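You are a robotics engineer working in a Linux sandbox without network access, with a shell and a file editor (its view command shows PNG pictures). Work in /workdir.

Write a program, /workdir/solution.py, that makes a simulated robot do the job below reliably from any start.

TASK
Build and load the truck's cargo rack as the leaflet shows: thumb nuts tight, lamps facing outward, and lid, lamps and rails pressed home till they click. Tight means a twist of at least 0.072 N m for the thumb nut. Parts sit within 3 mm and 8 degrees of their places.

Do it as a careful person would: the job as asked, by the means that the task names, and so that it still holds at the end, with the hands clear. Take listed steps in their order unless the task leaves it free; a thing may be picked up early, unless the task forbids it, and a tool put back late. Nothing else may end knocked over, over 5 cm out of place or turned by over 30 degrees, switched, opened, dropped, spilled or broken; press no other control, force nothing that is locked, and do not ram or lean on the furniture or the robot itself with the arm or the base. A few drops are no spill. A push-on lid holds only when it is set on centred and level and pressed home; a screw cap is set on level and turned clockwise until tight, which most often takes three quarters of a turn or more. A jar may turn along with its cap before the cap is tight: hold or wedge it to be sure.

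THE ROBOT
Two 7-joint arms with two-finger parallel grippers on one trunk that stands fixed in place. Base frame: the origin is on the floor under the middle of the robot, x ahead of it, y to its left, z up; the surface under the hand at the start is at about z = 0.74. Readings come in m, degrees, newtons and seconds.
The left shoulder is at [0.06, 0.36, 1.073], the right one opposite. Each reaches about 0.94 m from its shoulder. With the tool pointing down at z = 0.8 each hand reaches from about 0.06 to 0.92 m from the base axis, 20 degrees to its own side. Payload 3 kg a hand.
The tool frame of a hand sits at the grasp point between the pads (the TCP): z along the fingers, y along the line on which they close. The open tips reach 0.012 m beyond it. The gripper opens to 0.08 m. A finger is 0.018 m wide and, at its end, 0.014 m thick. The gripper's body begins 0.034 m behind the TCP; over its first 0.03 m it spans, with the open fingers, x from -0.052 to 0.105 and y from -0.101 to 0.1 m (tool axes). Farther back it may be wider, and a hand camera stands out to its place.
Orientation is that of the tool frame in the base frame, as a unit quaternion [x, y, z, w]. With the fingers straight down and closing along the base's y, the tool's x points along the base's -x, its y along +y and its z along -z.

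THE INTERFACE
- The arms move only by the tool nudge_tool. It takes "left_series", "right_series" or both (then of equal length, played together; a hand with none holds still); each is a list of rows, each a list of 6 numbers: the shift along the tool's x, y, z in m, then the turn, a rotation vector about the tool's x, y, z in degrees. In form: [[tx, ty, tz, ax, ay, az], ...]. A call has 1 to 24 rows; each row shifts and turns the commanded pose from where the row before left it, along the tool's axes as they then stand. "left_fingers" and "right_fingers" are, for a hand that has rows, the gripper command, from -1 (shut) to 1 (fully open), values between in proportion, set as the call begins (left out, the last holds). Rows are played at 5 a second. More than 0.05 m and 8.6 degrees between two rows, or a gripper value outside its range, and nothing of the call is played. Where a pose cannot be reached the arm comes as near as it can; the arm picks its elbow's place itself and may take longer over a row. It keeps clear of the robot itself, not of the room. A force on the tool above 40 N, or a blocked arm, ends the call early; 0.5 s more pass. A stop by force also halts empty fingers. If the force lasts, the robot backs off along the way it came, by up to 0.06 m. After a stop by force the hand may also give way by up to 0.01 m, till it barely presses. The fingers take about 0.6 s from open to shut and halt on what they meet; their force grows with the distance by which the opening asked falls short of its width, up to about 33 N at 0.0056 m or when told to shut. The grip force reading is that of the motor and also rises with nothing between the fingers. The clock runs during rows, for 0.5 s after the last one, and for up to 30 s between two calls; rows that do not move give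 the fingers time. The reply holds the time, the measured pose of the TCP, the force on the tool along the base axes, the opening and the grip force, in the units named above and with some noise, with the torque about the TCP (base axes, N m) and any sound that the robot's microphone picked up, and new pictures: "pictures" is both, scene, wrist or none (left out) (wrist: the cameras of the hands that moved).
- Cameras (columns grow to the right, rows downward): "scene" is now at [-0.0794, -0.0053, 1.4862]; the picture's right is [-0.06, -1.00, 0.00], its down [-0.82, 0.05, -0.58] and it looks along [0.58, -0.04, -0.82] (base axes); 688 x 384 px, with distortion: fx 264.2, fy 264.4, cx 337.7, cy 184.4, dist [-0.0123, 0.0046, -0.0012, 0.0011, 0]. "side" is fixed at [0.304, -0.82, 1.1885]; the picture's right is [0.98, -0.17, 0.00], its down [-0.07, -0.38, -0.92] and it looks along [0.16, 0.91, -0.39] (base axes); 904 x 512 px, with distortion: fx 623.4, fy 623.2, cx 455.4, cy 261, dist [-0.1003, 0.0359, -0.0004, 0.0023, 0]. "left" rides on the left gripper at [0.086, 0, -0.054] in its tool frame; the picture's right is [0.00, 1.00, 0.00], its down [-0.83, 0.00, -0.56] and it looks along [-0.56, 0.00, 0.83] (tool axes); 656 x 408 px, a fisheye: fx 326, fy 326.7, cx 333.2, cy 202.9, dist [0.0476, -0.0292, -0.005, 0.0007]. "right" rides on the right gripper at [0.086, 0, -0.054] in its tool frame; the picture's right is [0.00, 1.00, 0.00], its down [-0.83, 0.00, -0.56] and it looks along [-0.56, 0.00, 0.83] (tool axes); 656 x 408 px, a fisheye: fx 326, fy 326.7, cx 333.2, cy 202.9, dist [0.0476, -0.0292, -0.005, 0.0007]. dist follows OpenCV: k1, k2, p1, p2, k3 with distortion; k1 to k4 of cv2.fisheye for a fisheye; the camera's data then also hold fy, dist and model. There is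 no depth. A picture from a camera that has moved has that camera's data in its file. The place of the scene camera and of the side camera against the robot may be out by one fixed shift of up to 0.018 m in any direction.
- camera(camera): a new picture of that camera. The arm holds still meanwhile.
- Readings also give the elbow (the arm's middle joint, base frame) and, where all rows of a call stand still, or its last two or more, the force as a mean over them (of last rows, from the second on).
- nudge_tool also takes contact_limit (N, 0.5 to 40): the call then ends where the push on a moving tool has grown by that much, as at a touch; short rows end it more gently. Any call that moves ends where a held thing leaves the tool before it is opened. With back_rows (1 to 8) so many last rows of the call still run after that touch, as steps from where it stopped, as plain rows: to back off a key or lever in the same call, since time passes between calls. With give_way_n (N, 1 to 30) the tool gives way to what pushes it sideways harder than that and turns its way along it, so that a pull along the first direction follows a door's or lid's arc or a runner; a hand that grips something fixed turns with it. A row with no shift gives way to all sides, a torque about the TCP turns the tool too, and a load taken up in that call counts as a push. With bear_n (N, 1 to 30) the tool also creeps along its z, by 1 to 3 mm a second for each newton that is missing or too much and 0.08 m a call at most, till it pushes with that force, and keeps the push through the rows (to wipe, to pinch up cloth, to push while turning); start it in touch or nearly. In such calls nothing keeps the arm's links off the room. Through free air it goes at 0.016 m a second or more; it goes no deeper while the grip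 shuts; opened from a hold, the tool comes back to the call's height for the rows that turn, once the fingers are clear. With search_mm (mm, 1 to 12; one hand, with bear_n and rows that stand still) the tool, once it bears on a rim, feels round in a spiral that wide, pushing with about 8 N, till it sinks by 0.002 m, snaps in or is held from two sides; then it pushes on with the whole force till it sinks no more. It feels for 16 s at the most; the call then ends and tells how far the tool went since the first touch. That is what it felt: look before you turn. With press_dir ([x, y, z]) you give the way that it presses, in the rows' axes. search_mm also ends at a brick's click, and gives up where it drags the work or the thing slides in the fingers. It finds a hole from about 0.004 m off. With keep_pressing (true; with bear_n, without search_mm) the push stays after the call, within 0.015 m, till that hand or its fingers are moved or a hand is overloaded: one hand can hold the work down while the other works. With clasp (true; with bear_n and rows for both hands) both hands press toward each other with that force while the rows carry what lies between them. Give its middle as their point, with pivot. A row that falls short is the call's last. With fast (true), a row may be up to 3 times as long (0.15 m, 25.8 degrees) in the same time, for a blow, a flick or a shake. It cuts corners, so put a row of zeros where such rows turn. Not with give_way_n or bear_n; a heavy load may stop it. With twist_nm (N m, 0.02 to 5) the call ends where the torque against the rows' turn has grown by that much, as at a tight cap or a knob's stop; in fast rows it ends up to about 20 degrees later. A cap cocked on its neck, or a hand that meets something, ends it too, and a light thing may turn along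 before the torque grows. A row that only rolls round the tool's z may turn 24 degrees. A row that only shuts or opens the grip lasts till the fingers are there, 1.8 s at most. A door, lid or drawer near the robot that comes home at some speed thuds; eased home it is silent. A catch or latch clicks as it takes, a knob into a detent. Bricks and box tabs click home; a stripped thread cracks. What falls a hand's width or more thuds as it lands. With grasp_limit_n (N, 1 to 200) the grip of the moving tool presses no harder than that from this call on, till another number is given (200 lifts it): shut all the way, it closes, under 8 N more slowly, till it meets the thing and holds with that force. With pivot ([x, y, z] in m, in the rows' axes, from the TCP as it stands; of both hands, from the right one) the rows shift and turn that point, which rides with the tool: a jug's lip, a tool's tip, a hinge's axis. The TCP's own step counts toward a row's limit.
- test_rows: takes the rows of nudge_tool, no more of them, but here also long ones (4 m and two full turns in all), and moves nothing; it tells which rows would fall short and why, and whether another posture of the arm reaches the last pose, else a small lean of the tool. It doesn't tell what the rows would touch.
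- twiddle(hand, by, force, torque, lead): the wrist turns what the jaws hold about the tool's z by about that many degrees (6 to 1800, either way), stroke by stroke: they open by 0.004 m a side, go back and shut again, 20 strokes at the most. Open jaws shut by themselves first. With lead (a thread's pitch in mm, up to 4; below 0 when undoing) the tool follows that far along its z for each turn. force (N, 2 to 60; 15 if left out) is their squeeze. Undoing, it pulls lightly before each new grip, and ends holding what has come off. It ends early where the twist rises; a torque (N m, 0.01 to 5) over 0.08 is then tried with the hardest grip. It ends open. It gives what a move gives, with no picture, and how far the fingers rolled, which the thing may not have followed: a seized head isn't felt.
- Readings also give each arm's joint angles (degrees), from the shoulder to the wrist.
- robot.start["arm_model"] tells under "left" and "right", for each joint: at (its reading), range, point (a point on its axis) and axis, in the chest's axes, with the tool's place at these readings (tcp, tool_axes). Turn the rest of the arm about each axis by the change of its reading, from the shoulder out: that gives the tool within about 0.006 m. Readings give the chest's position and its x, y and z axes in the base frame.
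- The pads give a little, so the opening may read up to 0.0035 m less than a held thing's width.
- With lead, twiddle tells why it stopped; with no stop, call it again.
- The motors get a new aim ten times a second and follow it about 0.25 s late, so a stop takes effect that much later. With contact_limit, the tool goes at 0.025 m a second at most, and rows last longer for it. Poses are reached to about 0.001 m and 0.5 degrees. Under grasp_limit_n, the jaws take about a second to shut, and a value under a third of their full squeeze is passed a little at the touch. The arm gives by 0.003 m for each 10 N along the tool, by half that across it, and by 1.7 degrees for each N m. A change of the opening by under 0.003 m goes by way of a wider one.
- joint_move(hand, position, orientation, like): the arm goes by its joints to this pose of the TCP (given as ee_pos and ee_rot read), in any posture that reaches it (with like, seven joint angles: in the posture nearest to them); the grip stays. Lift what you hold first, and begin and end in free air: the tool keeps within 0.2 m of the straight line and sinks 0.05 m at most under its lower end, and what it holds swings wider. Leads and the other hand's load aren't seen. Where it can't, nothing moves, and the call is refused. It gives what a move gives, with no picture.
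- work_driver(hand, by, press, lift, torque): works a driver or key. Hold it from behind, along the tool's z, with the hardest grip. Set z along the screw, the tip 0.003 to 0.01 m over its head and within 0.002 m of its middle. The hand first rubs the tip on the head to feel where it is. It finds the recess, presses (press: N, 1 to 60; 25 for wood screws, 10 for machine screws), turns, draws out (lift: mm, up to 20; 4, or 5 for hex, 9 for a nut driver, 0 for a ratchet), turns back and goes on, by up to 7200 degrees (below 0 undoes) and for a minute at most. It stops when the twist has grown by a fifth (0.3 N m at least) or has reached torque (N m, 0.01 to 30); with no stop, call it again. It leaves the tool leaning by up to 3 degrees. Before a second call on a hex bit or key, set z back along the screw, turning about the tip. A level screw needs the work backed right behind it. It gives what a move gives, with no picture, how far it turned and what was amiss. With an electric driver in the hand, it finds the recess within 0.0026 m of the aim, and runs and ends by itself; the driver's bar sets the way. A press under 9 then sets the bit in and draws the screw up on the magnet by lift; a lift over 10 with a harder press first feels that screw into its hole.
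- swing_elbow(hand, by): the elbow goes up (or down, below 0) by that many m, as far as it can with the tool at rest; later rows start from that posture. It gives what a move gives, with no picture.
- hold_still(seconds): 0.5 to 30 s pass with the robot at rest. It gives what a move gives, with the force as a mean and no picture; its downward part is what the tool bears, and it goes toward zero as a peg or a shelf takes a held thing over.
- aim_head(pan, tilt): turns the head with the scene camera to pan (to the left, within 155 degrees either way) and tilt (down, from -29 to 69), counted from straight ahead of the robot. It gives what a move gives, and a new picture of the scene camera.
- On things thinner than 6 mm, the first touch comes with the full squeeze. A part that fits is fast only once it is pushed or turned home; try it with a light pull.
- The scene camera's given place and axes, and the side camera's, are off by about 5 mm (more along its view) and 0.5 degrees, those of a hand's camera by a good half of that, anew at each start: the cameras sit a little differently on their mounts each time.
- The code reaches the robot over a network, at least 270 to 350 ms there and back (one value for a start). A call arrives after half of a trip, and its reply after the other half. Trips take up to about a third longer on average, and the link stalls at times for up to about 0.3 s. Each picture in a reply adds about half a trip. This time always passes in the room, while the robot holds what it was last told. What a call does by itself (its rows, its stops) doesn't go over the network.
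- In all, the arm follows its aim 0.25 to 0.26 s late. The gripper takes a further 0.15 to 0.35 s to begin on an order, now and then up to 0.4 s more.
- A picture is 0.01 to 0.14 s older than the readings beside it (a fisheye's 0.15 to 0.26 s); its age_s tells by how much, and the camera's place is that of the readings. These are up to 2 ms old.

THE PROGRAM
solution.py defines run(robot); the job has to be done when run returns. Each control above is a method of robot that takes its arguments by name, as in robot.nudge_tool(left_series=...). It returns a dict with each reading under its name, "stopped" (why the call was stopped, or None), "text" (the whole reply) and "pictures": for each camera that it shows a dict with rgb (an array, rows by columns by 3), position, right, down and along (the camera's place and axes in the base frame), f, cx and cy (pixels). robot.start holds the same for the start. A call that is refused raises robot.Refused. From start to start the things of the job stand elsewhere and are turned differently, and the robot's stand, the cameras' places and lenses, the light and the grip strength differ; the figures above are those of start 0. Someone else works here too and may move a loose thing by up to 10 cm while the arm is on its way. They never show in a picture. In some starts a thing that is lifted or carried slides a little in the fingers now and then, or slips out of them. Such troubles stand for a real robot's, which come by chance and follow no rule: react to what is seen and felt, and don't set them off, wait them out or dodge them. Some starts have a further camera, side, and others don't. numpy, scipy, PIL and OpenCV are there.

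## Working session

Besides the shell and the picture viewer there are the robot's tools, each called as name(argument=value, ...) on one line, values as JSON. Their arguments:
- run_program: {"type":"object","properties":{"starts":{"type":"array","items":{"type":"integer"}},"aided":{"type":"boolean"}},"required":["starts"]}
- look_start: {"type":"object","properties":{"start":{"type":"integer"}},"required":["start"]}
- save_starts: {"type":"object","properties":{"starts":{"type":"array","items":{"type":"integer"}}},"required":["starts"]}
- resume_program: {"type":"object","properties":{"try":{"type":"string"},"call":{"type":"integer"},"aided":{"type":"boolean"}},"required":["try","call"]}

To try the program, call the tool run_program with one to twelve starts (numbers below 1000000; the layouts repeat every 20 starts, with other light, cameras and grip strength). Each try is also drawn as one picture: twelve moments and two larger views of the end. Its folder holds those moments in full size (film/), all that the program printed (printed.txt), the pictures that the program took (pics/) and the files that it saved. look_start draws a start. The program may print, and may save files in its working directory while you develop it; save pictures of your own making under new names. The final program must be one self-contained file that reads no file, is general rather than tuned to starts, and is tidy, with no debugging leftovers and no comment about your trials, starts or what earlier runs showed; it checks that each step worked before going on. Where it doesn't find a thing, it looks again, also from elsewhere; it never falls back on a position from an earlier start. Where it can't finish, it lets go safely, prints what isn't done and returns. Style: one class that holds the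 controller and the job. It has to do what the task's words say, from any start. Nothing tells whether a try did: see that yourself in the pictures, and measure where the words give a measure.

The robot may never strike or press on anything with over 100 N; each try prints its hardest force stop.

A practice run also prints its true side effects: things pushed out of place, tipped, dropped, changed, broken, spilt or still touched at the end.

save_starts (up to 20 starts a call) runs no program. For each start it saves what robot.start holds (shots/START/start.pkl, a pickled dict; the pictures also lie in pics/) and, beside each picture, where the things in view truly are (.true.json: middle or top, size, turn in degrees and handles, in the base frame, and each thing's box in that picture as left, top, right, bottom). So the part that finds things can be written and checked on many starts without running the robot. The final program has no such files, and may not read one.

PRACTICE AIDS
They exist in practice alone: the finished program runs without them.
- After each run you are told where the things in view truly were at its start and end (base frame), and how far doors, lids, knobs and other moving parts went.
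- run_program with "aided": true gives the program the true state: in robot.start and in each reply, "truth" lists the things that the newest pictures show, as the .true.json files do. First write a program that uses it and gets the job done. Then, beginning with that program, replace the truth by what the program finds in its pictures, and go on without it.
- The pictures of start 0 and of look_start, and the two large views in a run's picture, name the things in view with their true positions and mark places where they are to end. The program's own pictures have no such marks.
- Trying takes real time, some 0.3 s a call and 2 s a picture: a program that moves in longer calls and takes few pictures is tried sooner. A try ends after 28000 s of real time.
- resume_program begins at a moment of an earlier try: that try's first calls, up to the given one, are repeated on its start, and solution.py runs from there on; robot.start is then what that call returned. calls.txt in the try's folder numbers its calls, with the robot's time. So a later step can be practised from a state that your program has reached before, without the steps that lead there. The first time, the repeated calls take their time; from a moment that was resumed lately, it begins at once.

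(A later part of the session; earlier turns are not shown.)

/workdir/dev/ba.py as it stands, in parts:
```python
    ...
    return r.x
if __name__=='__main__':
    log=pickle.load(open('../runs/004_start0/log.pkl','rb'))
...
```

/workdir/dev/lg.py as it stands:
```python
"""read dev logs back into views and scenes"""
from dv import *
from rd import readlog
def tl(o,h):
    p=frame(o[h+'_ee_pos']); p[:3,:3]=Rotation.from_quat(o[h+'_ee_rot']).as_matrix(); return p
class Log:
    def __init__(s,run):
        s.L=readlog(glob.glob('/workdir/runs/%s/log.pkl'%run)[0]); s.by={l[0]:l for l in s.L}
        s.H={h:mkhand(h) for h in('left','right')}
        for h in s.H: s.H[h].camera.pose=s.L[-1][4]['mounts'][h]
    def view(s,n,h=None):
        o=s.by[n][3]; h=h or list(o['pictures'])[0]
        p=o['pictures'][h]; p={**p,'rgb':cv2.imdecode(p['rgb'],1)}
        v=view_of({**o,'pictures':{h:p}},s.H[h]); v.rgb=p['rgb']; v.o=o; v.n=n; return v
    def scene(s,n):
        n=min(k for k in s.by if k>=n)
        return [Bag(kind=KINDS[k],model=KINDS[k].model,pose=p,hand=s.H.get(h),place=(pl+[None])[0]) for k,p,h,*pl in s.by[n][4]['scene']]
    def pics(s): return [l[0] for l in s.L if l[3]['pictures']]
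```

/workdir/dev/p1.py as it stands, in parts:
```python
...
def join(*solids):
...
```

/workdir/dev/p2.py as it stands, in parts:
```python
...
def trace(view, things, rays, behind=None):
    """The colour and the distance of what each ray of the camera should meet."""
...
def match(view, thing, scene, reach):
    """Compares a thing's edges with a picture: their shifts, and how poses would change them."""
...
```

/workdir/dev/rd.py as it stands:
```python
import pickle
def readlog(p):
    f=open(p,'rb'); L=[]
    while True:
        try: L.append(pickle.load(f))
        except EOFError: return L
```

run_program(starts=[24,25,26,27,28,29], aided=true)

```text
start 24: the program ran to its end; ended at 840 s after 276 calls; force stops 0; side effects: none; picture: runs/012_start24/film.png
truly, at the start (base frame, m): cargo rack deck middle [0.424, 0.027, 0.762], turned -88.0 degrees; sand ladder middle [0.364, 0.232, 0.752], turned -90.0 degrees; sand ladder middle [0.426, 0.232, 0.752], turned -90.0 degrees; red jerry can middle [0.376, 0.349, 0.764], turned 80.0 degrees; green jerry can middle [0.567, 0.252, 0.764], turned -161.0 degrees; blue jerry can middle [0.284, 0.008, 0.764], turned 71.0 degrees; model cool box middle [0.282, -0.188, 0.755], turned 10.0 degrees; model gas bottle middle [0.513, -0.284, 0.763], turned -110.0 degrees; model fire extinguisher middle [0.275, -0.121, 0.763], turned 161.0 degrees; model tool chest middle [0.437, -0.3, 0.751], turned 72.0 degrees; thumb nut middle [0.28, 0.165, 0.748], turned -3.0 degrees; thumb nut middle [0.491, 0.242, 0.748], turned 19.0 degrees; cool box lid middle [0.624, -0.111, 0.747], turned 21.0 degrees; model spot lamp middle [0.428, -0.193, 0.757], turned -141.0 degrees; model spot lamp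 middle [0.379, -0.233, 0.757], turned -157.0 degrees; model spot lamp middle [0.381, -0.157, 0.757], turned -19.0 degrees
truly, at the end (base frame, m): cargo rack deck middle [0.417, 0.037, 0.762], turned -97.0 degrees; sand ladder middle [0.451, 0.047, 0.764], turned -98.0 degrees; sand ladder middle [0.451, 0.047, 0.769], turned -98.0 degrees; red jerry can middle [0.393, 0.137, 0.778], turned -97.0 degrees; green jerry can middle [0.43, 0.132, 0.778], turned -97.0 degrees; blue jerry can middle [0.467, 0.127, 0.778], turned -97.0 degrees; model cool box middle [0.391, 0.073, 0.769], turned 83.0 degrees; model gas bottle middle [0.381, 0.011, 0.777], turned -69.0 degrees; model fire extinguisher middle [0.376, -0.03, 0.777], turned -101.0 degrees; model tool chest middle [0.435, -0.035, 0.765], turned -97.0 degrees; thumb nut middle [0.456, 0.083, 0.78], turned -33.0 degrees; thumb nut middle [0.447, 0.011, 0.78], turned -78.0 degrees; cool box lid middle [0.391, 0.073, 0.786], turned 82.0 degrees; model spot lamp middle [0.386, -0.069, 0.771], turned -97.0 degrees; model spot lamp middle [0.42, -0.073, 0.771], turned -97.0 degrees; model spot lamp middle [0.454, -0.078, 0.771], turned -98.0 degrees
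tool chest: the hand fell short of its goal

start 25: the program ran to its end; ended at 856 s after 271 calls; force stops 0; side effects: none; picture: runs/012_start25/film.png
truly, at the start (base frame, m): cargo rack deck middle [0.451, 0.043, 0.762], turned -93.0 degrees; sand ladder middle [0.315, 0.269, 0.752], turned -94.0 degrees; sand ladder middle [0.377, 0.265, 0.752], turned -94.0 degrees; red jerry can middle [0.373, 0.406, 0.764], turned 82.0 degrees; green jerry can middle [0.448, 0.357, 0.764], turned 32.0 degrees; blue jerry can middle [0.524, 0.198, 0.764], turned 165.0 degrees; model cool box middle [0.327, -0.18, 0.755], turned 142.0 degrees; model gas bottle middle [0.608, -0.149, 0.763], turned 158.0 degrees; model fire extinguisher middle [0.334, -0.092, 0.763], turned -33.0 degrees; model tool chest middle [0.55, -0.22, 0.751], turned 20.0 degrees; thumb nut middle [0.581, 0.391, 0.748], turned -118.0 degrees; thumb nut middle [0.452, 0.226, 0.748], turned -103.0 degrees; cool box lid middle [0.354, -0.272, 0.747], turned 167.0 degrees; model spot lamp middle [0.261, -0.17, 0.757], turned -45.0 degrees; model spot lamp middle [0.413, -0.123, 0.757], turned 18.0 degrees; model spot lamp middle [0.281, -0.026, 0.757], turned 138.0 degrees
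truly, at the end (base frame, m): cargo rack deck middle [0.439, 0.046, 0.762], turned -104.0 degrees; sand ladder middle [0.474, 0.051, 0.764], turned -104.0 degrees; sand ladder middle [0.474, 0.052, 0.769], turned -104.0 degrees; red jerry can middle [0.426, 0.148, 0.778], turned -104.0 degrees; green jerry can middle [0.462, 0.139, 0.778], turned -104.0 degrees; blue jerry can middle [0.499, 0.13, 0.778], turned -104.0 degrees; model cool box middle [0.417, 0.085, 0.769], turned 76.0 degrees; model gas bottle middle [0.399, 0.026, 0.777], turned -151.0 degrees; model fire extinguisher middle [0.389, -0.015, 0.777], turned -105.0 degrees; model tool chest middle [0.449, -0.028, 0.765], turned 76.0 degrees; thumb nut middle [0.465, 0.017, 0.78], turned 141.0 degrees; thumb nut middle [0.483, 0.087, 0.781], turned 93.0 degrees; cool box lid middle [0.417, 0.085, 0.786], turned -104.0 degrees; model spot lamp middle [0.395, -0.056, 0.771], turned -104.0 degrees; model spot lamp middle [0.461, -0.072, 0.771], turned -104.0 degrees; model spot lamp middle [0.428, -0.064, 0.771], turned -104.0 degrees
lid: the fingers did not get the lid

start 26: the program ran to its end; ended at 925 s after 284 calls; force stops 0; side effects: none; picture: runs/012_start26/film.png
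truly, at the start (base frame, m): cargo rack deck middle [0.537, -0.045, 0.762], turned -90.0 degrees; sand ladder middle [0.377, 0.166, 0.752], turned -93.0 degrees; sand ladder middle [0.439, 0.163, 0.752], turned -93.0 degrees; red jerry can middle [0.649, 0.198, 0.764], turned 115.0 degrees; green jerry can middle [0.597, 0.189, 0.764], turned 80.0 degrees; blue jerry can middle [0.724, 0.153, 0.764], turned 71.0 degrees; model cool box middle [0.386, -0.026, 0.755], turned 80.0 degrees; model gas bottle middle [0.495, -0.266, 0.763], turned -83.0 degrees; model fire extinguisher middle [0.406, -0.212, 0.763], turned 22.0 degrees; model tool chest middle [0.559, -0.214, 0.751], turned -60.0 degrees; thumb nut middle [0.569, 0.124, 0.748], turned 28.0 degrees; thumb nut middle [0.423, 0.073, 0.748], turned -162.0 degrees; cool box lid middle [0.468, -0.202, 0.747], turned 179.0 degrees; model spot lamp middle [0.402, -0.33, 0.757], turned 31.0 degrees; model spot lamp middle [0.593, -0.263, 0.757], turned 31.0 degrees; model spot lamp middle [0.429, -0.156, 0.757], turned 94.0 degrees
truly, at the end (base frame, m): cargo rack deck middle [0.528, -0.039, 0.762], turned -102.0 degrees; sand ladder middle [0.563, -0.032, 0.764], turned -103.0 degrees; sand ladder middle [0.563, -0.032, 0.769], turned -103.0 degrees; red jerry can middle [0.512, 0.064, 0.778], turned -102.0 degrees; green jerry can middle [0.549, 0.055, 0.778], turned -102.0 degrees; blue jerry can middle [0.586, 0.047, 0.778], turned -102.0 degrees; model cool box middle [0.505, 0.0, 0.769], turned 78.0 degrees; model gas bottle middle [0.49, -0.06, 0.777], turned -54.0 degrees; model fire extinguisher middle [0.481, -0.102, 0.777], turned -103.0 degrees; model tool chest middle [0.54, -0.113, 0.765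], turned -104.0 degrees; thumb nut middle [0.555, -0.067, 0.78], turned 5.0 degrees; thumb nut middle [0.571, 0.003, 0.78], turned 129.0 degrees; cool box lid middle [0.505, 0.0, 0.786], turned -102.0 degrees; model spot lamp middle [0.521, -0.149, 0.771], turned -103.0 degrees; model spot lamp middle [0.554, -0.156, 0.771], turned -103.0 degrees; model spot lamp middle [0.436, -0.215, 0.748], turned -129.0 degrees
lamp: the hand fell short of its goal
lamp: the deck is not where it was
lamp: the hand fell short of its goal
lamp: the hand fell short of its goal
lamp: the hand fell short of its goal
lamp: the hand fell short of its goal

start 27: the program ran to its end; ended at 1571 s after 359 calls; force stops 0; side effects: none; picture: runs/012_start27/film.png
truly, at the start (base frame, m): cargo rack deck middle [0.588, 0.047, 0.762], turned -89.0 degrees; sand ladder middle [0.482, 0.29, 0.752], turned -100.0 degrees; sand ladder middle [0.543, 0.279, 0.752], turned -100.0 degrees; red jerry can middle [0.721, 0.224, 0.764], turned -56.0 degrees; green jerry can middle [0.551, 0.381, 0.764], turned 24.0 degrees; blue jerry can middle [0.793, 0.371, 0.764], turned -7.0 degrees; model cool box middle [0.45, 0.11, 0.755], turned -37.0 degrees; model gas bottle middle [0.699, -0.233, 0.763], turned 75.0 degrees; model fire extinguisher middle [0.472, -0.078, 0.763], turned 52.0 degrees; model tool chest middle [0.753, -0.107, 0.751], turned 73.0 degrees; thumb nut middle [0.635, 0.258, 0.748], turned 44.0 degrees; thumb nut middle [0.478, 0.2, 0.748], turned -158.0 degrees; cool box lid middle [0.51, -0.142, 0.747], turned -89.0 degrees; model spot lamp middle [0.416, -0.06, 0.757], turned -137.0 degrees; model spot lamp middle [0.621, -0.279, 0.757],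 turned 148.0 degrees; model spot lamp middle [0.743, -0.159, 0.757], turned 118.0 degrees
truly, at the end (base frame, m): cargo rack deck middle [0.59, 0.054, 0.762], turned -105.0 degrees; sand ladder middle [0.625, 0.059, 0.769], turned -105.0 degrees; sand ladder middle [0.625, 0.059, 0.764], turned -105.0 degrees; red jerry can middle [0.722, 0.223, 0.764], turned -56.0 degrees; green jerry can middle [0.551, 0.382, 0.764], turned 24.0 degrees; blue jerry can middle [0.793, 0.371, 0.764], turned -7.0 degrees; model cool box middle [0.451, 0.11, 0.755], turned -37.0 degrees; model gas bottle middle [0.698, -0.233, 0.763], turned 75.0 degrees; model fire extinguisher middle [0.473, -0.077, 0.763], turned 52.0 degrees; model tool chest middle [0.753, -0.109, 0.751], turned 73.0 degrees; thumb nut middle [0.616, 0.024, 0.78], turned 5.0 degrees; thumb nut middle [0.634, 0.094, 0.78], turned 167.0 degrees; cool box lid middle [0.51, -0.141, 0.747], turned -89.0 degrees; model spot lamp middle [0.416, -0.06, 0.757], turned -137.0 degrees; model spot lamp middle [0.619, -0.279, 0.757], turned 148.0 degrees; model spot lamp middle [0.743, -0.159, 0.757], turned 118.0 degrees
thumb nut: the deck is not where it was
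thumb nut: the deck is not where it was
blue can: the deck is not where it was
blue can: the deck is not where it was
green can: the deck is not where it was
green can: the deck is not where it was
red can: the deck is not where it was
red can: the deck is not where it was
cool box: the deck is not where it was
cool box: the deck is not where it was
lid: the deck is not where it was
lid: the deck is not where it was
tool chest: the deck is not where it was
tool chest: the deck is not where it was
extinguisher: the deck is not where it was
extinguisher: the deck is not where it was
gas bottle: the deck is not where it was
gas bottle: the deck is not where it was
lamp: the deck is not where it was
lamp: the deck is not where it was
lamp: the deck is not where it was
lamp: the deck is not where it was
lamp: the deck is not where it was
lamp: the deck is not where it was
lamp: the deck is not where it was
lamp: the deck is not where it was
rail: the deck is not where it was
rail: the deck is not where it was
rail: the deck is not where it was
rail: the deck is not where it was

start 28: the program ran to its end; ended at 1553 s after 361 calls; force stops 1, the hardest at 40 N; side effects: none; picture: runs/012_start28/film.png
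truly, at the start (base frame, m): cargo rack deck middle [0.469, 0.127, 0.762], turned -78.0 degrees; sand ladder middle [0.355, 0.344, 0.752], turned -95.0 degrees; sand ladder middle [0.417, 0.338, 0.752], turned -95.0 degrees; red jerry can middle [0.5, 0.347, 0.764], turned -98.0 degrees; green jerry can middle [0.33, 0.131, 0.764], turned -128.0 degrees; blue jerry can middle [0.549, 0.412, 0.764], turned 167.0 degrees; model cool box middle [0.38, -0.125, 0.755], turned -105.0 degrees; model gas bottle middle [0.45, -0.141, 0.763], turned 39.0 degrees; model fire extinguisher middle [0.661, -0.159, 0.763], turned -35.0 degrees; model tool chest middle [0.506, -0.203, 0.751], turned -70.0 degrees; thumb nut middle [0.5, 0.302, 0.748], turned -90.0 degrees; thumb nut middle [0.641, 0.313, 0.748], turned -114.0 degrees; cool box lid middle [0.669, -0.052, 0.747], turned -86.0 degrees; model spot lamp middle [0.433, -0.038, 0.757], turned -98.0 degrees; model spot lamp middle [0.59, -0.177, 0.757], turned -73.0 degrees; model spot lamp middle [0.334, 0.047, 0.757], turned -105.0 degrees
truly, at the end (base frame, m): cargo rack deck middle [0.469, 0.121, 0.762], turned -73.0 degrees; sand ladder middle [0.497, 0.144, 0.764], turned -73.0 degrees; sand ladder middle [0.496, 0.145, 0.769], turned -73.0 degrees; red jerry can middle [0.501, 0.347, 0.764], turned -98.0 degrees; green jerry can middle [0.331, 0.131, 0.764], turned -127.0 degrees; blue jerry can middle [0.548, 0.411, 0.764], turned 168.0 degrees; model cool box middle [0.38, -0.125, 0.755], turned -104.0 degrees; model gas bottle middle [0.451, -0.142, 0.763], turned 39.0 degrees; model fire extinguisher middle [0.662, -0.16, 0.763], turned -36.0 degrees; model tool chest middle [0.506, -0.203, 0.751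], turned -70.0 degrees; thumb nut middle [0.507, 0.11, 0.78], turned -105.0 degrees; thumb nut middle [0.486, 0.179, 0.78], turned -163.0 degrees; cool box lid middle [0.668, -0.052, 0.747], turned -86.0 degrees; model spot lamp middle [0.433, -0.038, 0.757], turned -98.0 degrees; model spot lamp middle [0.591, -0.18, 0.757], turned -74.0 degrees; model spot lamp middle [0.334, 0.047, 0.757], turned -105.0 degrees
thumb nut: the deck is not where it was
thumb nut: the deck is not where it was
blue can: the deck is not where it was
blue can: the deck is not where it was
green can: the deck is not where it was
green can: the deck is not where it was
red can: the deck is not where it was
red can: the deck is not where it was
cool box: the deck is not where it was
cool box: the deck is not where it was
lid: the deck is not where it was
lid: the deck is not where it was
tool chest: the tool chest is not where it was
tool chest: the deck is not where it was
extinguisher: the deck is not where it was
extinguisher: the deck is not where it was
gas bottle: the deck is not where it was
gas bottle: the deck is not where it was
lamp: the deck is not where it was
lamp: the deck is not where it was
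lamp: the deck is not where it was
lamp: the deck is not where it was
lamp: the deck is not where it was
lamp: the deck is not where it was
lamp: the deck is not where it was
lamp: the deck is not where it was
rail: the deck is not where it was
rail: the deck is not where it was
rail: the deck is not where it was
rail: the deck is not where it was

start 29: the program ran to its end; ended at 1031 s after 297 calls; force stops 0; side effects: none; picture: runs/012_start29/film.png
truly, at the start (base frame, m): cargo rack deck middle [0.49, -0.089, 0.762], turned -90.0 degrees; sand ladder middle [0.411, 0.107, 0.752], turned -90.0 degrees; sand ladder middle [0.473, 0.107, 0.752], turned -90.0 degrees; red jerry can middle [0.415, -0.247, 0.764], turned -66.0 degrees; green jerry can middle [0.598, 0.084, 0.764], turned 10.0 degrees; blue jerry can middle [0.66, 0.113, 0.764], turned 12.0 degrees; model cool box middle [0.472, -0.364, 0.755], turned -12.0 degrees; model gas bottle middle [0.332, -0.183, 0.763], turned 100.0 degrees; model fire extinguisher middle [0.346, -0.23, 0.763], turned -54.0 degrees; model tool chest middle [0.554, -0.372, 0.751], turned 34.0 degrees; thumb nut middle [0.568, 0.225, 0.748], turned -140.0 degrees; thumb nut middle [0.521, 0.106, 0.748], turned -8.0 degrees; cool box lid middle [0.663, -0.282, 0.747], turned 79.0 degrees; model spot lamp middle [0.367, 0.049, 0.757], turned 85.0 degrees; model spot lamp middle [0.321, -0.008, 0.757], turned 6.0 degrees; model spot lamp middle [0.333, -0.333, 0.757], turned -38.0 degrees
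truly, at the end (base frame, m): cargo rack deck middle [0.542, -0.08, 0.762], turned -92.0 degrees; sand ladder middle [0.576, -0.066, 0.764], turned -92.0 degrees; sand ladder middle [0.575, -0.066, 0.769], turned -92.0 degrees; red jerry can middle [0.469, 0.018, 0.768], turned -77.0 degrees; green jerry can middle [0.524, 0.013, 0.772], turned -74.0 degrees; blue jerry can middle [0.664, -0.006, 0.748], turned -92.0 degrees; model cool box middle [0.512, -0.046, 0.769], turned 88.0 degrees; model gas bottle middle [0.497, -0.105, 0.776], turned 87.0 degrees; model fire extinguisher middle [0.506, -0.15, 0.777], turned -89.0 degrees; model tool chest middle [0.537, -0.151, 0.771], turned 89.0 degrees; thumb nut middle [0.576, -0.031, 0.78], turned 161.0 degrees; thumb nut middle [0.52, -0.088, 0.763], turned 38.0 degrees; cool box lid middle [0.512, -0.046, 0.786], turned 88.0 degrees; model spot lamp middle [0.487, -0.187, 0.772], turned -92.0 degrees; model spot lamp middle [0.589, -0.191, 0.771], turned -91.0 degrees; model spot lamp middle [0.555, -0.19, 0.771], turned -93.0 degrees
thumb nut: stopped in row 9 (left hand): the held thing left the tool; the commanded pose is now the measured one
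thumb nut: the nut is not on its stud
blue can: the deck is not where it was
tool chest: the fingers did not get the tool chest
rail: the hand fell short of its goal
rail: the hand fell short of its goal
rail: the deck is not where it was
rail: the deck is not where it was
```

```bash
cd /workdir/dev; cat > ev.py <<'E'
"""events by truth: what moved between calls that was not in a hand"""
from lg import *
import sys
SHORT=lambda n:n.replace('model ','').replace('cargo rack ','').replace('jerry ','')
def events(run,lo=0,hi=9999):
    L=readlog(glob.glob('/workdir/runs/%s/log.pkl'%run)[0]); last={}
    for n,name,kw,o,st in L[:-1]:
        for t in o.get('truth',[]):
            if 'deck' in t['name']:
                c=np.array(t['centre'][:2])*1000; p=last.get('deck')
                if p is None or norm(c-p[0])>2.5 or abs(t['yaw']-p[1])>1.5:
                    last['deck']=(c,t['yaw'])
                    if lo<=n<=hi: print(' %d:deck%s%.0f'%(n,c,t['yaw']),end='')
    print()
if __name__=='__main__':
    for r in sys.argv[1:]: print(r); events(r)
E
python3 ev.py 012_start2{4,5,6,7,8,9}; cd ../runs; grep -h "screwed\|sweep" 012_start2*/trace.txt | tr -d '\n' | sed 's/      ##/;/g'; echo; grep -n "sweep" -A46 012_start27/trace.txt | head -60 | cut -c1-170
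```

```text
012_start24
 1:deck[424.  27.]-88 72:deck[421.  28.]-90 111:deck[424.  27.]-91 119:deck[421.  28.]-92 120:deck[424.  31.]-96 162:deck[420.  36.]-96 203:deck[418.  39.]-98
012_start25
 1:deck[451.  43.]-93 33:deck[454.  43.]-94 34:deck[451.  43.]-94 48:deck[448.  44.]-94 60:deck[449.  44.]-97 66:deck[448.  45.]-99 146:deck[447.  48.]-101 208:deck[440.  46.]-103
012_start26
 1:deck[537. -45.]-90 42:deck[537. -45.]-92 60:deck[535. -43.]-93 87:deck[532. -43.]-94 91:deck[536. -43.]-95 115:deck[533. -42.]-97 117:deck[535. -44.]-97 119:deck[536. -40.]-99 170:deck[534. -37.]-101 199:deck[527. -37.]-102 235:deck[525. -43.]-100 236:deck[ 343. -372.]-89 240:deck[529. -39.]-102
012_start27
 1:deck[588.  47.]-89 58:deck[586.  48.]-91 95:deck[584.  48.]-93 113:deck[586.  50.]-93 115:deck[591.  55.]-104
012_start28
 1:deck[469. 127.]-78 15:deck[470. 132.]-78 55:deck[469. 132.]-80 68:deck[466. 133.]-81 117:deck[467. 134.]-83 121:deck[468. 137.]-86 122:deck[470. 140.]-92 139:deck[467. 126.]-73 140:deck[469. 121.]-73
012_start29
 1:deck[490. -89.]-90 15:deck[491. -85.]-91 71:deck[489. -83.]-93 97:deck[487. -85.]-94 103:deck[506. -77.]-92 206:deck[502. -77.]-92 271:deck[512. -79.]-93 283:deck[542. -80.]-92
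; sweep -87.73 44.27 -207.7; screwed 2178 ; sweep -89.84 42.16 -209.8; screwed 2195 ; sweep -62.52 45.48 -206.5; screwed 1554 ; sweep -98.76 45.24 -206.8; screwed 2177 ; sweep -89.84 54.16 -209.8; screwed 2177 ; sweep -93.4 38.6 -213.4; screwed 2181 ; sweep -58.92 61.08 -202.9; screwed 2180 ; sweep -61.34 46.66 -205.3; screwed 2192 ; sweep -78.23 65.77 -198.2; screwed 2156 ; sweep -80.92 51.08 -200.9; screwed 2182 ; sweep -90.65 41.35 -210.6; screwed 2181 ; sweep -93.81 38.19 -213.8
80:      ## sweep -58.92 61.08 -202.9
81-34 t121/450 nudge left=2 -> [620.0,96.9,792.3] F[0.1,1.0,-0.3] M[0.0,-0.02,0.02] w29.4 q3,7=[16,-23]
82-35 t124/452 nudge left=6 fingers=-0.28 -> [620.3,97.4,792.0] F[0.3,-0.4,0.1] M[-0.02,0.0,-0.01] w29.4 q3,7=[-8,80]
83-36 t126/453 nudge left=2 fingers=-1.0 -> [619.6,97.6,791.8] F[-0.36,0.09,0.03] M[0.02,0.07,0.01] w21.3 q3,7=[-8,80]
84-37 t127/455 nudge left=1 -> [619.6,97.6,791.8] F[0.3,-2.7,2.1] M[0.06,0.01,0.01] w21.3 q3,7=[-8,80]
85-38 t131/461 nudge left=14 twist_n=0.1 -> [619.4,97.8,791.5] F[0.6,1.0,0.2] M[-0.03,0.04,-0.02] w21.3 q3,7=[40,-150]
86-39 t136/465 nudge left=13 fingers=-0.28 -> [620.0,96.8,791.9] F[0.8,0.1,-0.3] M[-0.02,0.02,-0.01] w29.6 q3,7=[-8,80]
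87-40 t138/466 nudge left=2 fingers=-1.0 -> [620.0,97.2,790.9] F[-0.57,0.32,0.12] M[-0.02,-0.01,-0.05] w21.1 q3,7=[-8,80]
88-41 t139/468 nudge left=1 -> [619.6,97.3,790.9] F[2.2,0.9,0.2] M[-0.01,0.0,0.0] w21.1 q3,7=[-8,80]
89-42 t142/475 nudge left=14 twist_n=0.1 -> [618.4,97.3,790.1] F[0.3,0.1,0.6] M[0.06,-0.12,-0.02] w21.1 q3,7=[41,-150]
90-43 t146/477 nudge left=13 fingers=-0.28 -> [620.0,97.6,791.6] F[0.5,-0.6,-0.4] M[-0.02,-0.03,0.02] w29.3 q3,7=[-8,81]
91-44 t148/479 nudge left=2 fingers=-1.0 -> [619.7,97.6,791.5] F[-0.17,0.12,0.17] M[0.03,0.03,0.02] w21.0 q3,7=[-8,80]
92-45 t149/480 nudge left=1 -> [619.7,97.6,791.5] F[-1.1,0.0,2.8] M[-0.01,0.01,-0.02] w21.0 q3,7=[-8,80]
93-46 t154/488 nudge left=14 twist_n=0.1 -> [619.5,97.1,791.3] F[-0.2,0.3,-0.3] M[0.09,-0.06,-0.03] w20.9 q3,7=[41,-150]
94-47 t158/491 nudge left=12 fingers=-0.28 -> [619.5,97.7,790.6] F[-0.7,0.2,0.0] M[0.0,0.0,-0.02] w28.8 q3,7=[-8,81]
95-48 t160/493 nudge left=2 fingers=-1.0 -> [619.7,97.6,790.9] F[0.42,-0.42,0.48] M[-0.04,-0.04,-0.02] w20.9 q3,7=[-8,81]
96-49 t161/495 nudge left=1 -> [619.7,97.6,790.9] F[0.6,-2.7,1.0] M[-0.02,-0.01,-0.01] w20.9 q3,7=[-8,81]
97-50 t165/502 nudge left=14 twist_n=0.1 -> [619.3,98.0,790.3] F[-2.1,2.4,4.1] M[0.08,-0.03,-0.01] w20.9 q3,7=[41,-150]
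98-51 t169/505 nudge left=13 fingers=-0.28 -> [618.9,96.5,790.0] F[-0.3,-0.8,0.2] M[0.01,-0.02,-0.06] w29.3 q3,7=[-7,81]
99-52 t171/507 nudge left=2 fingers=-1.0 -> [618.9,97.0,789.5] F[-0.22,0.2,0.11] M[-0.01,-0.03,0.03] w21.1 q3,7=[-7,81]
100-53 t172/508 nudge left=1 -> [618.9,97.0,789.5] F[0.6,0.3,0.5] M[0.02,0.0,0.0] w21.1 q3,7=[-7,81]
101-54 t176/514 nudge left=14 twist_n=0.1 -> [619.4,98.1,789.1] F[-2.4,0.6,0.7] M[0.02,-0.03,-0.02] w20.8 q3,7=[42,-150]
102-55 t180/516 nudge left=13 fingers=-0.28 -> [619.9,97.3,788.6] F[0.3,-1.1,-0.8] M[0.04,-0.02,0.01] w29.2 q3,7=[-7,81]
103-56 t181/518 nudge left=2 fingers=-1.0 -> [620.0,97.5,788.5] F[0.1,0.02,0.04] M[-0.03,0.0,0.01] w21.2 q3,7=[-7,80]
104-57 t182/519 nudge left=1 -> [620.0,97.5,788.5] F[-1.7,3.1,2.2] M[-0.02,0.03,-0.03] w21.2 q3,7=[-7,80]
105-58 t186/526 nudge left=14 twist_n=0.1 -> [619.5,97.8,788.0] F[-0.8,1.0,-0.9] M[-0.04,0.06,0.02] w21.2 q3,7=[42,-149]
106-59 t190/528 nudge left=13 fingers=-0.28 -> [620.2,97.6,788.7] F[-1.0,-0.6,0.5] M[0.01,0.01,-0.01] w29.4 q3,7=[-7,81]
107-60 t192/530 nudge left=2 fingers=-1.0 -> [620.2,97.7,788.8] F[-0.18,0.09,0.02] M[0.04,0.02,0.01] w21.3 q3,7=[-7,81]
108-61 t193/531 nudge left=1 -> [620.2,97.7,788.8] F[2.0,0.9,1.1] M[-0.02,0.07,0.01] w21.3 q3,7=[-7,81]
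109-62 t197/538 nudge left=14 twist_n=0.1 -> [619.7,97.3,788.2] F[0.3,2.2,0.2] M[-0.02,0.02,0.02] w21.3 q3,7=[41,-149]
110-63 t200/540 nudge left=12 fingers=-0.28 -> [619.2,97.2,788.1] F[-0.8,-0.3,0.6] M[0.05,-0.03,-0.04] w29.0 q3,7=[-7,81]
111-64 t202/543 nudge left=2 fingers=-1.0 -> [619.5,97.6,788.4] F[0.41,0.06,0.39] M[-0.01,0.02,-0.02] w20.7 q3,7=[-7,81]
112-65 t203/544 nudge left=1 -> [619.5,97.6,788.4] F[0.0,0.7,3.1] M[0.0,0.0,-0.04] w20.7 q3,7=[-7,81]
113-66 t207/552 nudge left=14 twist_n=0.1 -> [619.0,97.1,787.8] F[-0.2,-2.5,1.7] M[-0.02,0.01,-0.03] w20.6 q3,7=[41,-149]
114-67 t211/555 nudge left=13 fingers=-0.28 -> [619.6,97.4,787.3] F[0.5,-0.1,0.0] M[0.0,-0.03,0.01] w28.9 q3,7=[-6,82]
115-68 t213/557 nudge left=2 fingers=-1.0 -> [619.4,97.4,787.4] F[-0.26,0.35,0.08] M[-0.02,0.01,0.0] w21.0 q3,7=[-6,82]
116-69 t214/559 nudge left=1 -> [619.5,97.4,787.4] F[-3.2,1.3,3.0] M[0.01,0.02,-0.02] w21.0 q3,7=[-6,82]
117-70 t216/562 nudge left=14 twist_n=0.1 -> [619.7,97.2,787.3] F[1.5,-0.7,-0.5] M[0.08,-0.01,0.02] w21.0 q3,7=[7,24] | stopped in row 5 (left hand): the torque grew by t
118-71 t218/567 nudge left=12 twist_n=0.14 -> [619.6,96.7,787.3] F[0.1,0.5,1.0] M[-0.06,-0.07,-0.04] w20.9 q3,7=[8,16] | stopped in row 5 (left hand): the torque grew by 
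119-72 t220/568 nudge left=12 twist_n=0.14 -> [619.6,96.6,787.3] F[-0.5,0.7,-0.3] M[-0.04,-0.01,-0.09] w20.9 q3,7=[9,16] | stopped in row 2 (left hand): the torque grew b
120-      ## screwed 2180 
121-73 t221/570 nudge left=2 fingers=-0.36 -> [619.5,96.6,787.4] F[-0.1,0.07,0.14] M[0.01,0.03,0.0] w26.1 q3,7=[8,16]
122-74 t224/572 nudge left=6 picture=wrist -> [619.8,97.9,865.3] F[-0.26,0.23,0.56] M[-0.02,0.01,0.02] w26.1 q3,7=[10,15]
123-      ## deck 0.6966 [-0.02 -2.56 0.07 -0.04 -0.01 -2.53]
124-      ## check 0.3883 [0.666 0.08 -0.77 0.01 0.03 0.07]
125-      ## PART thumb nut left 3.616 [0.635 0.257 0.74] [0.00 0 60]
126-75 t233/585 nudge left=8 fast=True picture=wrist fingers=-0.2 -> [634.7,255.4,867.3] F[0.02,-0.03,-0.12] M[0.0,0.01,0.01] w31.7 q3,7=[15,-42]
--
141:      ## sweep -61.34 46.66 -205.3
142-83 t251/601 nudge left=2 -> [617.7,24.9,792.5] F[0.2,0.3,-0.4] M[-0.01,0.01,0.0] w28.7 q3,7=[16,-20]
143-84 t253/602 nudge left=6 fingers=-0.28 -> [616.0,24.8,792.2] F[0.5,0.1,-0.1] M[-0.01,0.01,0.01] w28.7 q3,7=[-5,74]
144-85 t255/603 nudge left=2 fingers=-1.0 -> [616.0,24.8,792.2] F[0.02,0.1,-0.2] M[-0.01,-0.01,0.0] w21.4 q3,7=[-5,74]
145-86 t256/604 nudge left=1 -> [616.5,24.4,792.2] F[-2.0,1.6,0.9] M[0.0,0.0,0.0] w21.4 q3,7=[-5,74]
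146-87 t260/609 nudge left=13 twist_n=0.1 -> [616.5,24.4,791.7] F[-0.2,0.4,0.0] M[0.04,-0.12,-0.01] w21.4 q3,7=[40,-149]
147-88 t264/612 nudge left=12 fingers=-0.28 -> [618.0,25.0,792.1] F[0.0,1.2,0.3] M[-0.06,-0.02,-0.02] w29.4 q3,7=[-6,74]
148-89 t265/613 nudge left=2 fingers=-1.0 -> [617.4,25.1,791.6] F[-1.12,1.15,0.56] M[0.05,0.04,0.01] w21.0 q3,7=[-6,74]
149-90 t266/615 nudge left=1 -> [616.8,24.2,791.3] F[2.0,1.2,0.6] M[0.08,0.05,-0.02] w21.0 q3,7=[-6,74]
150-91 t270/620 nudge left=13 twist_n=0.1 -> [617.5,25.5,790.8] F[-2.8,2.8,2.7] M[0.0,0.0,0.03] w21.0 q3,7=[40,-148]
151-92 t274/623 nudge left=12 fingers=-0.28 -> [617.0,25.2,791.1] F[-0.3,0.0,-0.4] M[0.0,0.0,0.0] w28.6 q3,7=[-6,74]
152-93 t276/625 nudge left=2 fingers=-1.0 -> [616.9,25.2,791.2] F[-0.34,0.35,0.18] M[0.02,0.02,0.0] w21.2 q3,7=[-5,74]
```

```bash
cd /workdir/dev; cat > sm.py <<'E'
"""one line per part from trace.txt"""
import sys,re,glob
def nums(s): return [float(x) for x in re.findall(r'-?\d+\.?\d*(?:e-?\d+)?',s)]
def v(a,idx): return ','.join('%.1f'%a[i] for i in idx)
for run in sys.argv[1:]:
    f=glob.glob('/workdir/runs/%s/trace.txt'%run)[0]; out=['== '+run]; n=0; sb=0
    for l in open(f):
        l=l.strip()
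        if not l.startswith('##'):
            n=int(l.split()[0])
            if 'search_' in l: out[-1]+=' SEARCH'+(re.search(r'first touch: (\[.*?\])',l) or [0,''])[1].replace(' ','')
            if 'thud' in l: out[-1]+=' THUD'
            continue
        k,*r=l[3:].split(' ',1); r=r[0] if r else ''; a=nums(r)
        if k=='PART':
            m=re.match(r'(.*) (left|right) (\S+)',r); out.append('%3d %-6s %s c%.0f'%(n+1,m[1].split()[-1][:6] if 'can' not in m[1] else m[1][:5],m[2][0],float(m[3]))+(' lean' if abs(a[-2])+abs(a[-3])>1 else ''))
        elif k=='look': out[-1]+=' L%.2f'%a[0]+('(%s)'%v(a,(1,2,6)) if max(abs(a[1]),abs(a[2]),abs(a[6])/3)>1.2 else '')
        elif k=='grip': out[-1]+=' G%.1f(%s)'%(a[0],v(a,(1,2,3)))
        elif k=='deck': out[-1]+=' D%.2f'%a[0]+('(%s)'%v(a,(1,2,6)) if max(abs(a[1]),abs(a[2]),abs(a[6])*2)>1.2 else '')
        elif k=='held': out[-1]+=' H%.2f(%s)'%(a[0],v(a,(1,3,5)))
        elif k=='at':
            if ' H' in out[-1]:
                s=' @%s%s'%(v(a,(0,1,2)),'*'*r.count('snap'))
                if not out[-1].endswith(s): out[-1]+=s
        elif k=='check': out[-1]+=' C%.2f'%a[0]+('(%s)'%v(a,(1,2,3,6)) if max(abs(a[1]),abs(a[2]),abs(a[3]),abs(a[6])/2)>1.5 else '')
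        elif k=='screwed': out[-1]+=' S'+r
        elif k=='SETBACK':
            out[-1]+=' !!%d %s'%(n,r[:70]); sb+=1
            if sb>5: break
        elif k=='found' and n>6: out[-1]+=' [found %s]'%r
        elif k in('known','found','sweep'): pass
        else: out[-1]+=' %s:%s'%(k,r[:100])
    print('\n'.join(out))
E
python3 sm.py 012_start2{4,5,6}
```

```text
== 012_start24
  7 ladder l c3 L0.77 G-0.7(-0.0,-1.1,0.3) D0.58 H0.51(-0.4,-0.1,-0.1) @-0.2,-0.5,0.4 D0.66 C0.72
 17 ladder l c15 lean L0.78 G-0.8(0.2,-1.1,1.6) D0.70 H0.67(0.2,-0.5,0.1) @0.7,0.7,-2.1 D0.65 C0.46
 26 nut    l c4 L0.58 G-0.7(0.4,0.2,-0.5) D0.66 H0.19(-0.4,-0.4,-0.1) @-0.3,-0.9,-3.8 S2178 D0.64(-0.9,-2.4,-2.0) C0.42
 75 nut    l c4 L0.61 G-0.9(-0.3,-0.6,0.1) D0.56 H0.27(-0.6,-0.1,0.1) @-0.3,-0.1,-3.7 S2195 D0.67(-3.9,3.2,-6.8) C0.46
124 blue   r c3 L0.70 G0.0(0.9,1.5,-0.1) D0.59(0.7,-0.5,-0.7) H0.26(1.0,0.9,-0.3) @-0.5,-0.1,-9.3 SEARCH[-0.0017,0.0013,-0.0015] @-1.4,1.5,0.2 D0.65 C0.44
135 green  l c2 L0.63 G0.3(1.0,-1.3,-0.8) D0.52 H0.34(-0.3,-0.9,-0.1) @0.2,1.0,-0.2 D0.65 C0.40
145 red c  l c2 L0.70 G0.1(0.1,0.2,-0.8) D0.63 H0.30(-0.5,-0.8,0.0) @-0.0,-0.2,-0.3 D0.67 C0.45
155 box    l c2 L0.35 G0.3(0.7,-1.0,0.9) D0.69 H0.18(1.2,-0.4,-0.7) @-0.8,-0.0,-10.9 SEARCH[-0.0018,0.0069,-0.0083] @5.5,-2.6,-2.3 D0.65(-4.9,-3.5,1.1) C0.33(0.3,0.5,-1.6,-0.2)
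165 lid    r c7 L0.77 G-1.2(0.9,-0.4,0.6) D0.57 H0.27(0.5,-0.6,-0.6) @0.5,0.5,-1.1 @-0.3,-0.0,0.2* D0.63 C0.57
176 chest  r c8 !!176 tool chest the hand fell short of its goal D0.56
185 chest  r c8 L0.64 G-0.4(-0.6,0.4,0.5) D0.50(-1.3,-0.0,0.1) H0.11(-0.2,-0.8,-0.2) @-0.4,-0.3,-0.4 D0.66 C0.58
196 exting r c1 L0.58 G-0.9(-0.5,-0.5,-1.6) D0.60 H0.30(-0.5,0.0,0.1) @-0.1,-0.2,-9.5 SEARCH[-0.0044,0.0042,-0.0011] @-6.3,-1.4,2.0 D0.66(-2.8,-2.5,-1.6) C0.41
206 bottle r c0 L0.59 G-0.4(0.9,1.4,-0.3) D0.66 H0.32(-0.1,-0.4,-0.1) @-0.3,-0.5,-0.2 D0.63 C0.45(0.5,1.6,1.6,0.0)
215 lamp   r c3 L0.61 G-1.2(-0.2,0.8,-1.6) D0.59 H0.49(-0.4,-0.0,-0.1) @-0.1,0.9,-7.0 SEARCH[-0.0003,-0.0009,-0.0065] @-0.1,0.0,-0.1* D0.64(0.6,-1.4,0.3) C0.53
225 lamp   r c3 L0.56 G-1.5(0.4,0.2,0.4) D0.45 H0.45(-0.7,-0.2,-0.0) @-0.6,-0.1,0.1* D0.63 C0.54
234 lamp   r c3 L0.55(-1.3,-1.1,-0.8) G-1.3(-1.1,0.2,1.1) D0.55 H0.45(-0.3,-0.1,-0.0) @0.7,-0.2,-6.9 @1.2,0.5,0.4* D0.64 C0.47
244 lamp   r c9 L0.65 G-1.0(-0.4,-0.7,-2.4) D0.48 H0.42(-0.5,-0.2,-0.1) @-0.1,-0.8,-7.2 SEARCH[-0.0008,-0.0004,-0.0064] @-0.2,-0.4,0.3* D0.62 C0.44
254 rail   r c0 L0.44(2.0,-0.3,-0.2) G0.1(0.6,0.4,-0.3) D0.49 H0.35(-0.3,-0.9,0.1) @-0.9,0.2,-5.5 @-1.2,0.0,1.0* D0.61 C0.51
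264 rail   l c8 L0.48(1.3,-0.1,-0.1) G0.2(0.1,-0.8,1.4) D0.60 H0.35(0.7,-1.3,0.3) @0.6,-0.0,-5.7 @0.3,0.2,0.9* D0.64 C0.48
== 012_start25
  7 ladder l c3 L0.74(0.4,1.3,-0.1) G-0.6(0.5,0.1,-1.2) D0.61 H0.54(0.2,0.1,-0.1) @-0.7,0.8,0.1 D0.57 C0.74
 17 ladder l c12 lean L0.75(0.5,1.3,-0.0) G-1.1(-0.9,0.2,-0.4) D0.62 H0.56(0.3,-0.2,-0.2) @5.2,1.6,-16.5 SEARCH[0.0017,-0.0016,-0.0016] @-0.0,3.1,-2.2 D0.57(-0.2,2.9,-0.2) C0.47
 27 nut    l c4 L0.58 G-0.9(0.7,0.2,-1.1) D0.55 H0.28(-0.7,-0.0,0.2) @-1.0,0.8,-11.2 SEARCH[-0.0013,-0.0001,-0.0018] @-0.1,-1.7,-2.4 S1554 D0.56(-1.7,-5.4,-5.2) C0.40
 70 nut    l c4 L0.65 G-0.5(-0.1,-0.3,1.8) D0.55 H0.24(-0.8,-0.0,0.1) @-0.1,0.3,-4.4 S2177 D0.59 C0.51
119 blue   l c1 L0.57(2.2,-0.9,-0.1) G-0.3(0.5,0.6,-0.1) D0.52 H0.30(-0.1,-0.2,0.2) @1.2,0.3,-8.5 SEARCH[-0.0007,0.0003,0.0] @0.5,-1.0,0.2 D0.55(-2.0,-1.5,-0.5) C0.39(-0.8,-0.3,1.9,-1.1)
129 green  l c2 L0.63 G0.1(-0.5,2.3,-1.2) D0.51 H0.33(-0.2,-0.6,-0.0) @0.0,-0.1,-0.6 D0.53 C0.34
138 red c  l c2 L0.65 G0.0(0.7,-0.4,-1.6) D0.61 H0.33(-0.3,-0.7,-0.1) @0.4,0.5,-9.3 SEARCH[-0.0001,0.0002,-0.0001] @-0.1,0.3,-0.5 D0.64(-0.2,-1.4,-0.7) C0.39
149 box    r c2 L0.42(1.6,-0.3,0.7) G0.2(0.7,0.2,0.3) D0.48 H0.22(0.6,-0.3,0.4) @-0.6,0.8,-6.0 SEARCH[-0.0001,-0.0012,-0.0055] @0.4,0.9,-0.2 D0.53 C0.35(0.4,0.9,-1.5,0.4)
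160 lid    r c7 L0.76 G-36.2(-0.4,0.1,-0.6) !!163 lid the fingers did not get the lid D0.47(1.4,0.9,0.2) [found lid 0.7401 [0.405 -0.243 0.74] 161]
172 lid    r c7 L0.75 G-0.9(-0.1,0.2,-0.2) D0.46 H0.24(0.8,-0.5,-0.5) @-0.1,-0.2,-1.6 @-0.5,-0.8,-0.3* D0.54 C0.56
183 chest  r c8 L0.57(-0.6,1.7,0.0) G-0.4(-0.3,-0.7,-2.6) D0.46 H0.19(0.8,-0.8,-0.4) @0.6,-0.2,-1.1 D0.52 C0.66(-0.5,-1.6,1.9,0.1)
192 exting r c1 L0.48(-1.7,0.9,4.8) G-1.1(-0.4,-0.6,0.7) D0.48 H0.32(-0.4,0.1,0.0) @-0.2,0.2,0.8 D0.53 C0.38
201 bottle r c0 L0.51 G-0.4(0.6,0.2,0.1) D0.57 H0.29(-1.1,-0.1,-0.1) @0.3,-0.3,-6.8 SEARCH[-0.0086,0.0021,0.0001] @-1.0,8.1,0.4 D0.55(2.9,-6.1,-2.9) C0.40(1.4,0.1,2.4,0.1)
211 lamp   r c3 L0.51(-0.6,1.6,-0.6) G-1.3(1.4,0.4,-1.9) D0.47 H0.48(-0.4,-0.0,-0.1) @-0.2,1.0,-7.0 SEARCH[0.0,-0.001,-0.0067] @-0.7,-0.1,-0.2* D0.54 C0.47
221 lamp   r c3 L0.57 G-1.2(0.5,0.1,-0.8) D0.41 H0.43(-0.4,0.0,-0.2) @0.6,-0.9,-6.9 @-0.2,0.0,0.6* D0.50 C0.44(0.3,-0.1,-1.5,1.2)
231 lamp   r c3 L0.56 G-1.5(-0.5,-1.1,-3.5) D0.49 H0.41(-0.2,-0.2,-0.1) @0.2,1.0,-7.5 SEARCH[0.0001,-0.0011,-0.0068] @-0.0,0.0,0.0* D0.50 C0.43
241 lamp   l c2 L0.57 G-1.5(-0.6,1.0,-1.6) D0.43 H0.44(-0.4,-0.1,-0.0) @-0.9,-0.2,-6.0 @-1.2,-0.1,0.1* D0.48 C0.46
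252 rail   l c0 L0.49(1.1,1.3,-0.0) G0.0(0.1,0.2,-1.3) D0.43 H0.32(-0.5,-0.9,0.5) @0.4,0.1,0.7* D0.48 C0.41
261 rail   l c6 L0.51(0.1,1.8,-0.1) G0.0(0.0,0.4,1.2) D0.51 H0.39(-0.6,-1.2,0.6) @-0.1,-0.6,-0.2* D0.54 C0.52
== 012_start26
  7 ladder l c3 L0.77 G-1.1(0.3,1.0,-0.1) D0.60 H0.51(-0.6,0.0,0.2) @-0.5,-1.4,-0.0 D0.61 C0.72
 17 ladder l c6 L0.76 G-0.7(-0.1,-0.1,1.5) D0.60 H0.53(-0.5,2.7,-0.0) @0.2,0.2,-0.0 D0.61 C0.51
 26 nut    l c4 L0.64 G-1.0(-0.2,-0.1,-0.2) D0.55 H0.29(-0.4,-0.1,0.0) @0.5,0.8,-4.8 S2177 D0.67(-1.2,-1.4,-3.5) C0.39
 75 nut    l c4 L0.65 G-1.1(0.2,0.5,2.3) D0.52 H0.28(-0.8,-0.1,0.1) @-0.2,0.2,-4.5 S2181 D0.64(-3.8,1.0,-6.2) C0.49
124 blue   l c1 L0.64 G-0.3(1.6,-0.4,-0.7) D0.58 H0.28(-0.0,-0.5,0.1) @0.6,-0.2,-0.2 D0.62 C0.45
133 green  l c2 L0.58 G0.0(0.1,1.0,0.3) D0.61 H0.39(-0.9,-0.4,0.2) @0.1,-0.8,-9.3 SEARCH[0.0002,0.0004,0.0] @0.6,-0.6,-0.4 D0.61(-0.5,-0.7,-0.7) C0.39
144 red c  l c2 L0.65 G0.3(0.9,1.4,-2.0) D0.54 H0.40(-0.8,-0.2,0.0) @-1.2,-0.2,-0.2 D0.64 C0.52
153 box    l c1 L0.34 G0.1(0.5,1.3,-0.1) D0.66 H0.29(-0.4,0.1,-0.3) @0.1,0.4,0.2 D0.62 C0.31(-0.6,0.1,-2.1,0.4)
162 lid    r c8 L0.75 G-1.2(0.7,-1.6,1.6) D0.52 H0.28(0.3,-0.2,-0.5) @-0.8,1.2,-3.8 SEARCH[-0.0021,0.0028,0.0001] @-3.0,3.2,-0.7 @-2.8,3.0,0.2* D0.62(-1.9,-2.5,-0.6) C0.53
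174 chest  r c8 L0.59 G-0.6(-0.2,-0.7,-2.4) D0.46 H0.33(0.4,-0.2,0.1) @0.9,0.3,-0.8 D0.66 C0.55(0.4,-0.1,1.9,-0.3)
183 exting r c1 L0.51 G-0.7(0.2,0.8,1.6) D0.54 H0.35(-0.2,0.1,0.0) @-0.5,0.3,0.2 D0.52 C0.48
192 bottle r c0 L0.56 G-0.4(-0.5,-0.6,-0.3) D0.59 H0.31(-0.7,0.1,-0.3) @0.0,-1.0,-7.2 SEARCH[-0.0065,0.0016,0.0] @-0.2,6.2,0.2 D0.62(2.0,-6.0,-1.0) C0.46(-0.5,1.1,2.4,1.7)
202 lamp   r c3 L0.55 G-1.4(1.9,1.3,-2.0) D0.57 H0.52(0.4,0.1,-0.2) @-1.2,-0.2,-7.4 SEARCH[0.0003,-0.0001,-0.0062] @-1.0,0.2,-0.4* D0.64 C0.50
212 lamp   r c3 L0.61 G-1.5(0.9,-0.0,0.5) D0.51 H0.49(-0.1,0.1,-0.1) @-1.4,0.5,-6.9 @-1.1,-0.2,-0.0* !!221 lamp the hand fell short of its goal D0.52
230 lamp   r c9 L0.45 G-1.6(-0.2,-0.4,-0.7) D0.16 !!235 lamp the deck is not where it was
236 lamp   l c4 !!237 lamp the hand fell short of its goal D0.53(0.4,0.8,-0.9) [found lamp 0.2769 [0.539 -0.12 0.74] 92.53]
250 lamp   l c3 !!251 lamp the hand fell short of its goal
252 lamp   l c2 !!252 lamp the hand fell short of its goal D0.51 [found lamp 0.5522 [0.178 0.302 0.74] 89.57]
261 lamp   l c6 !!262 lamp the hand fell short of its goal
```

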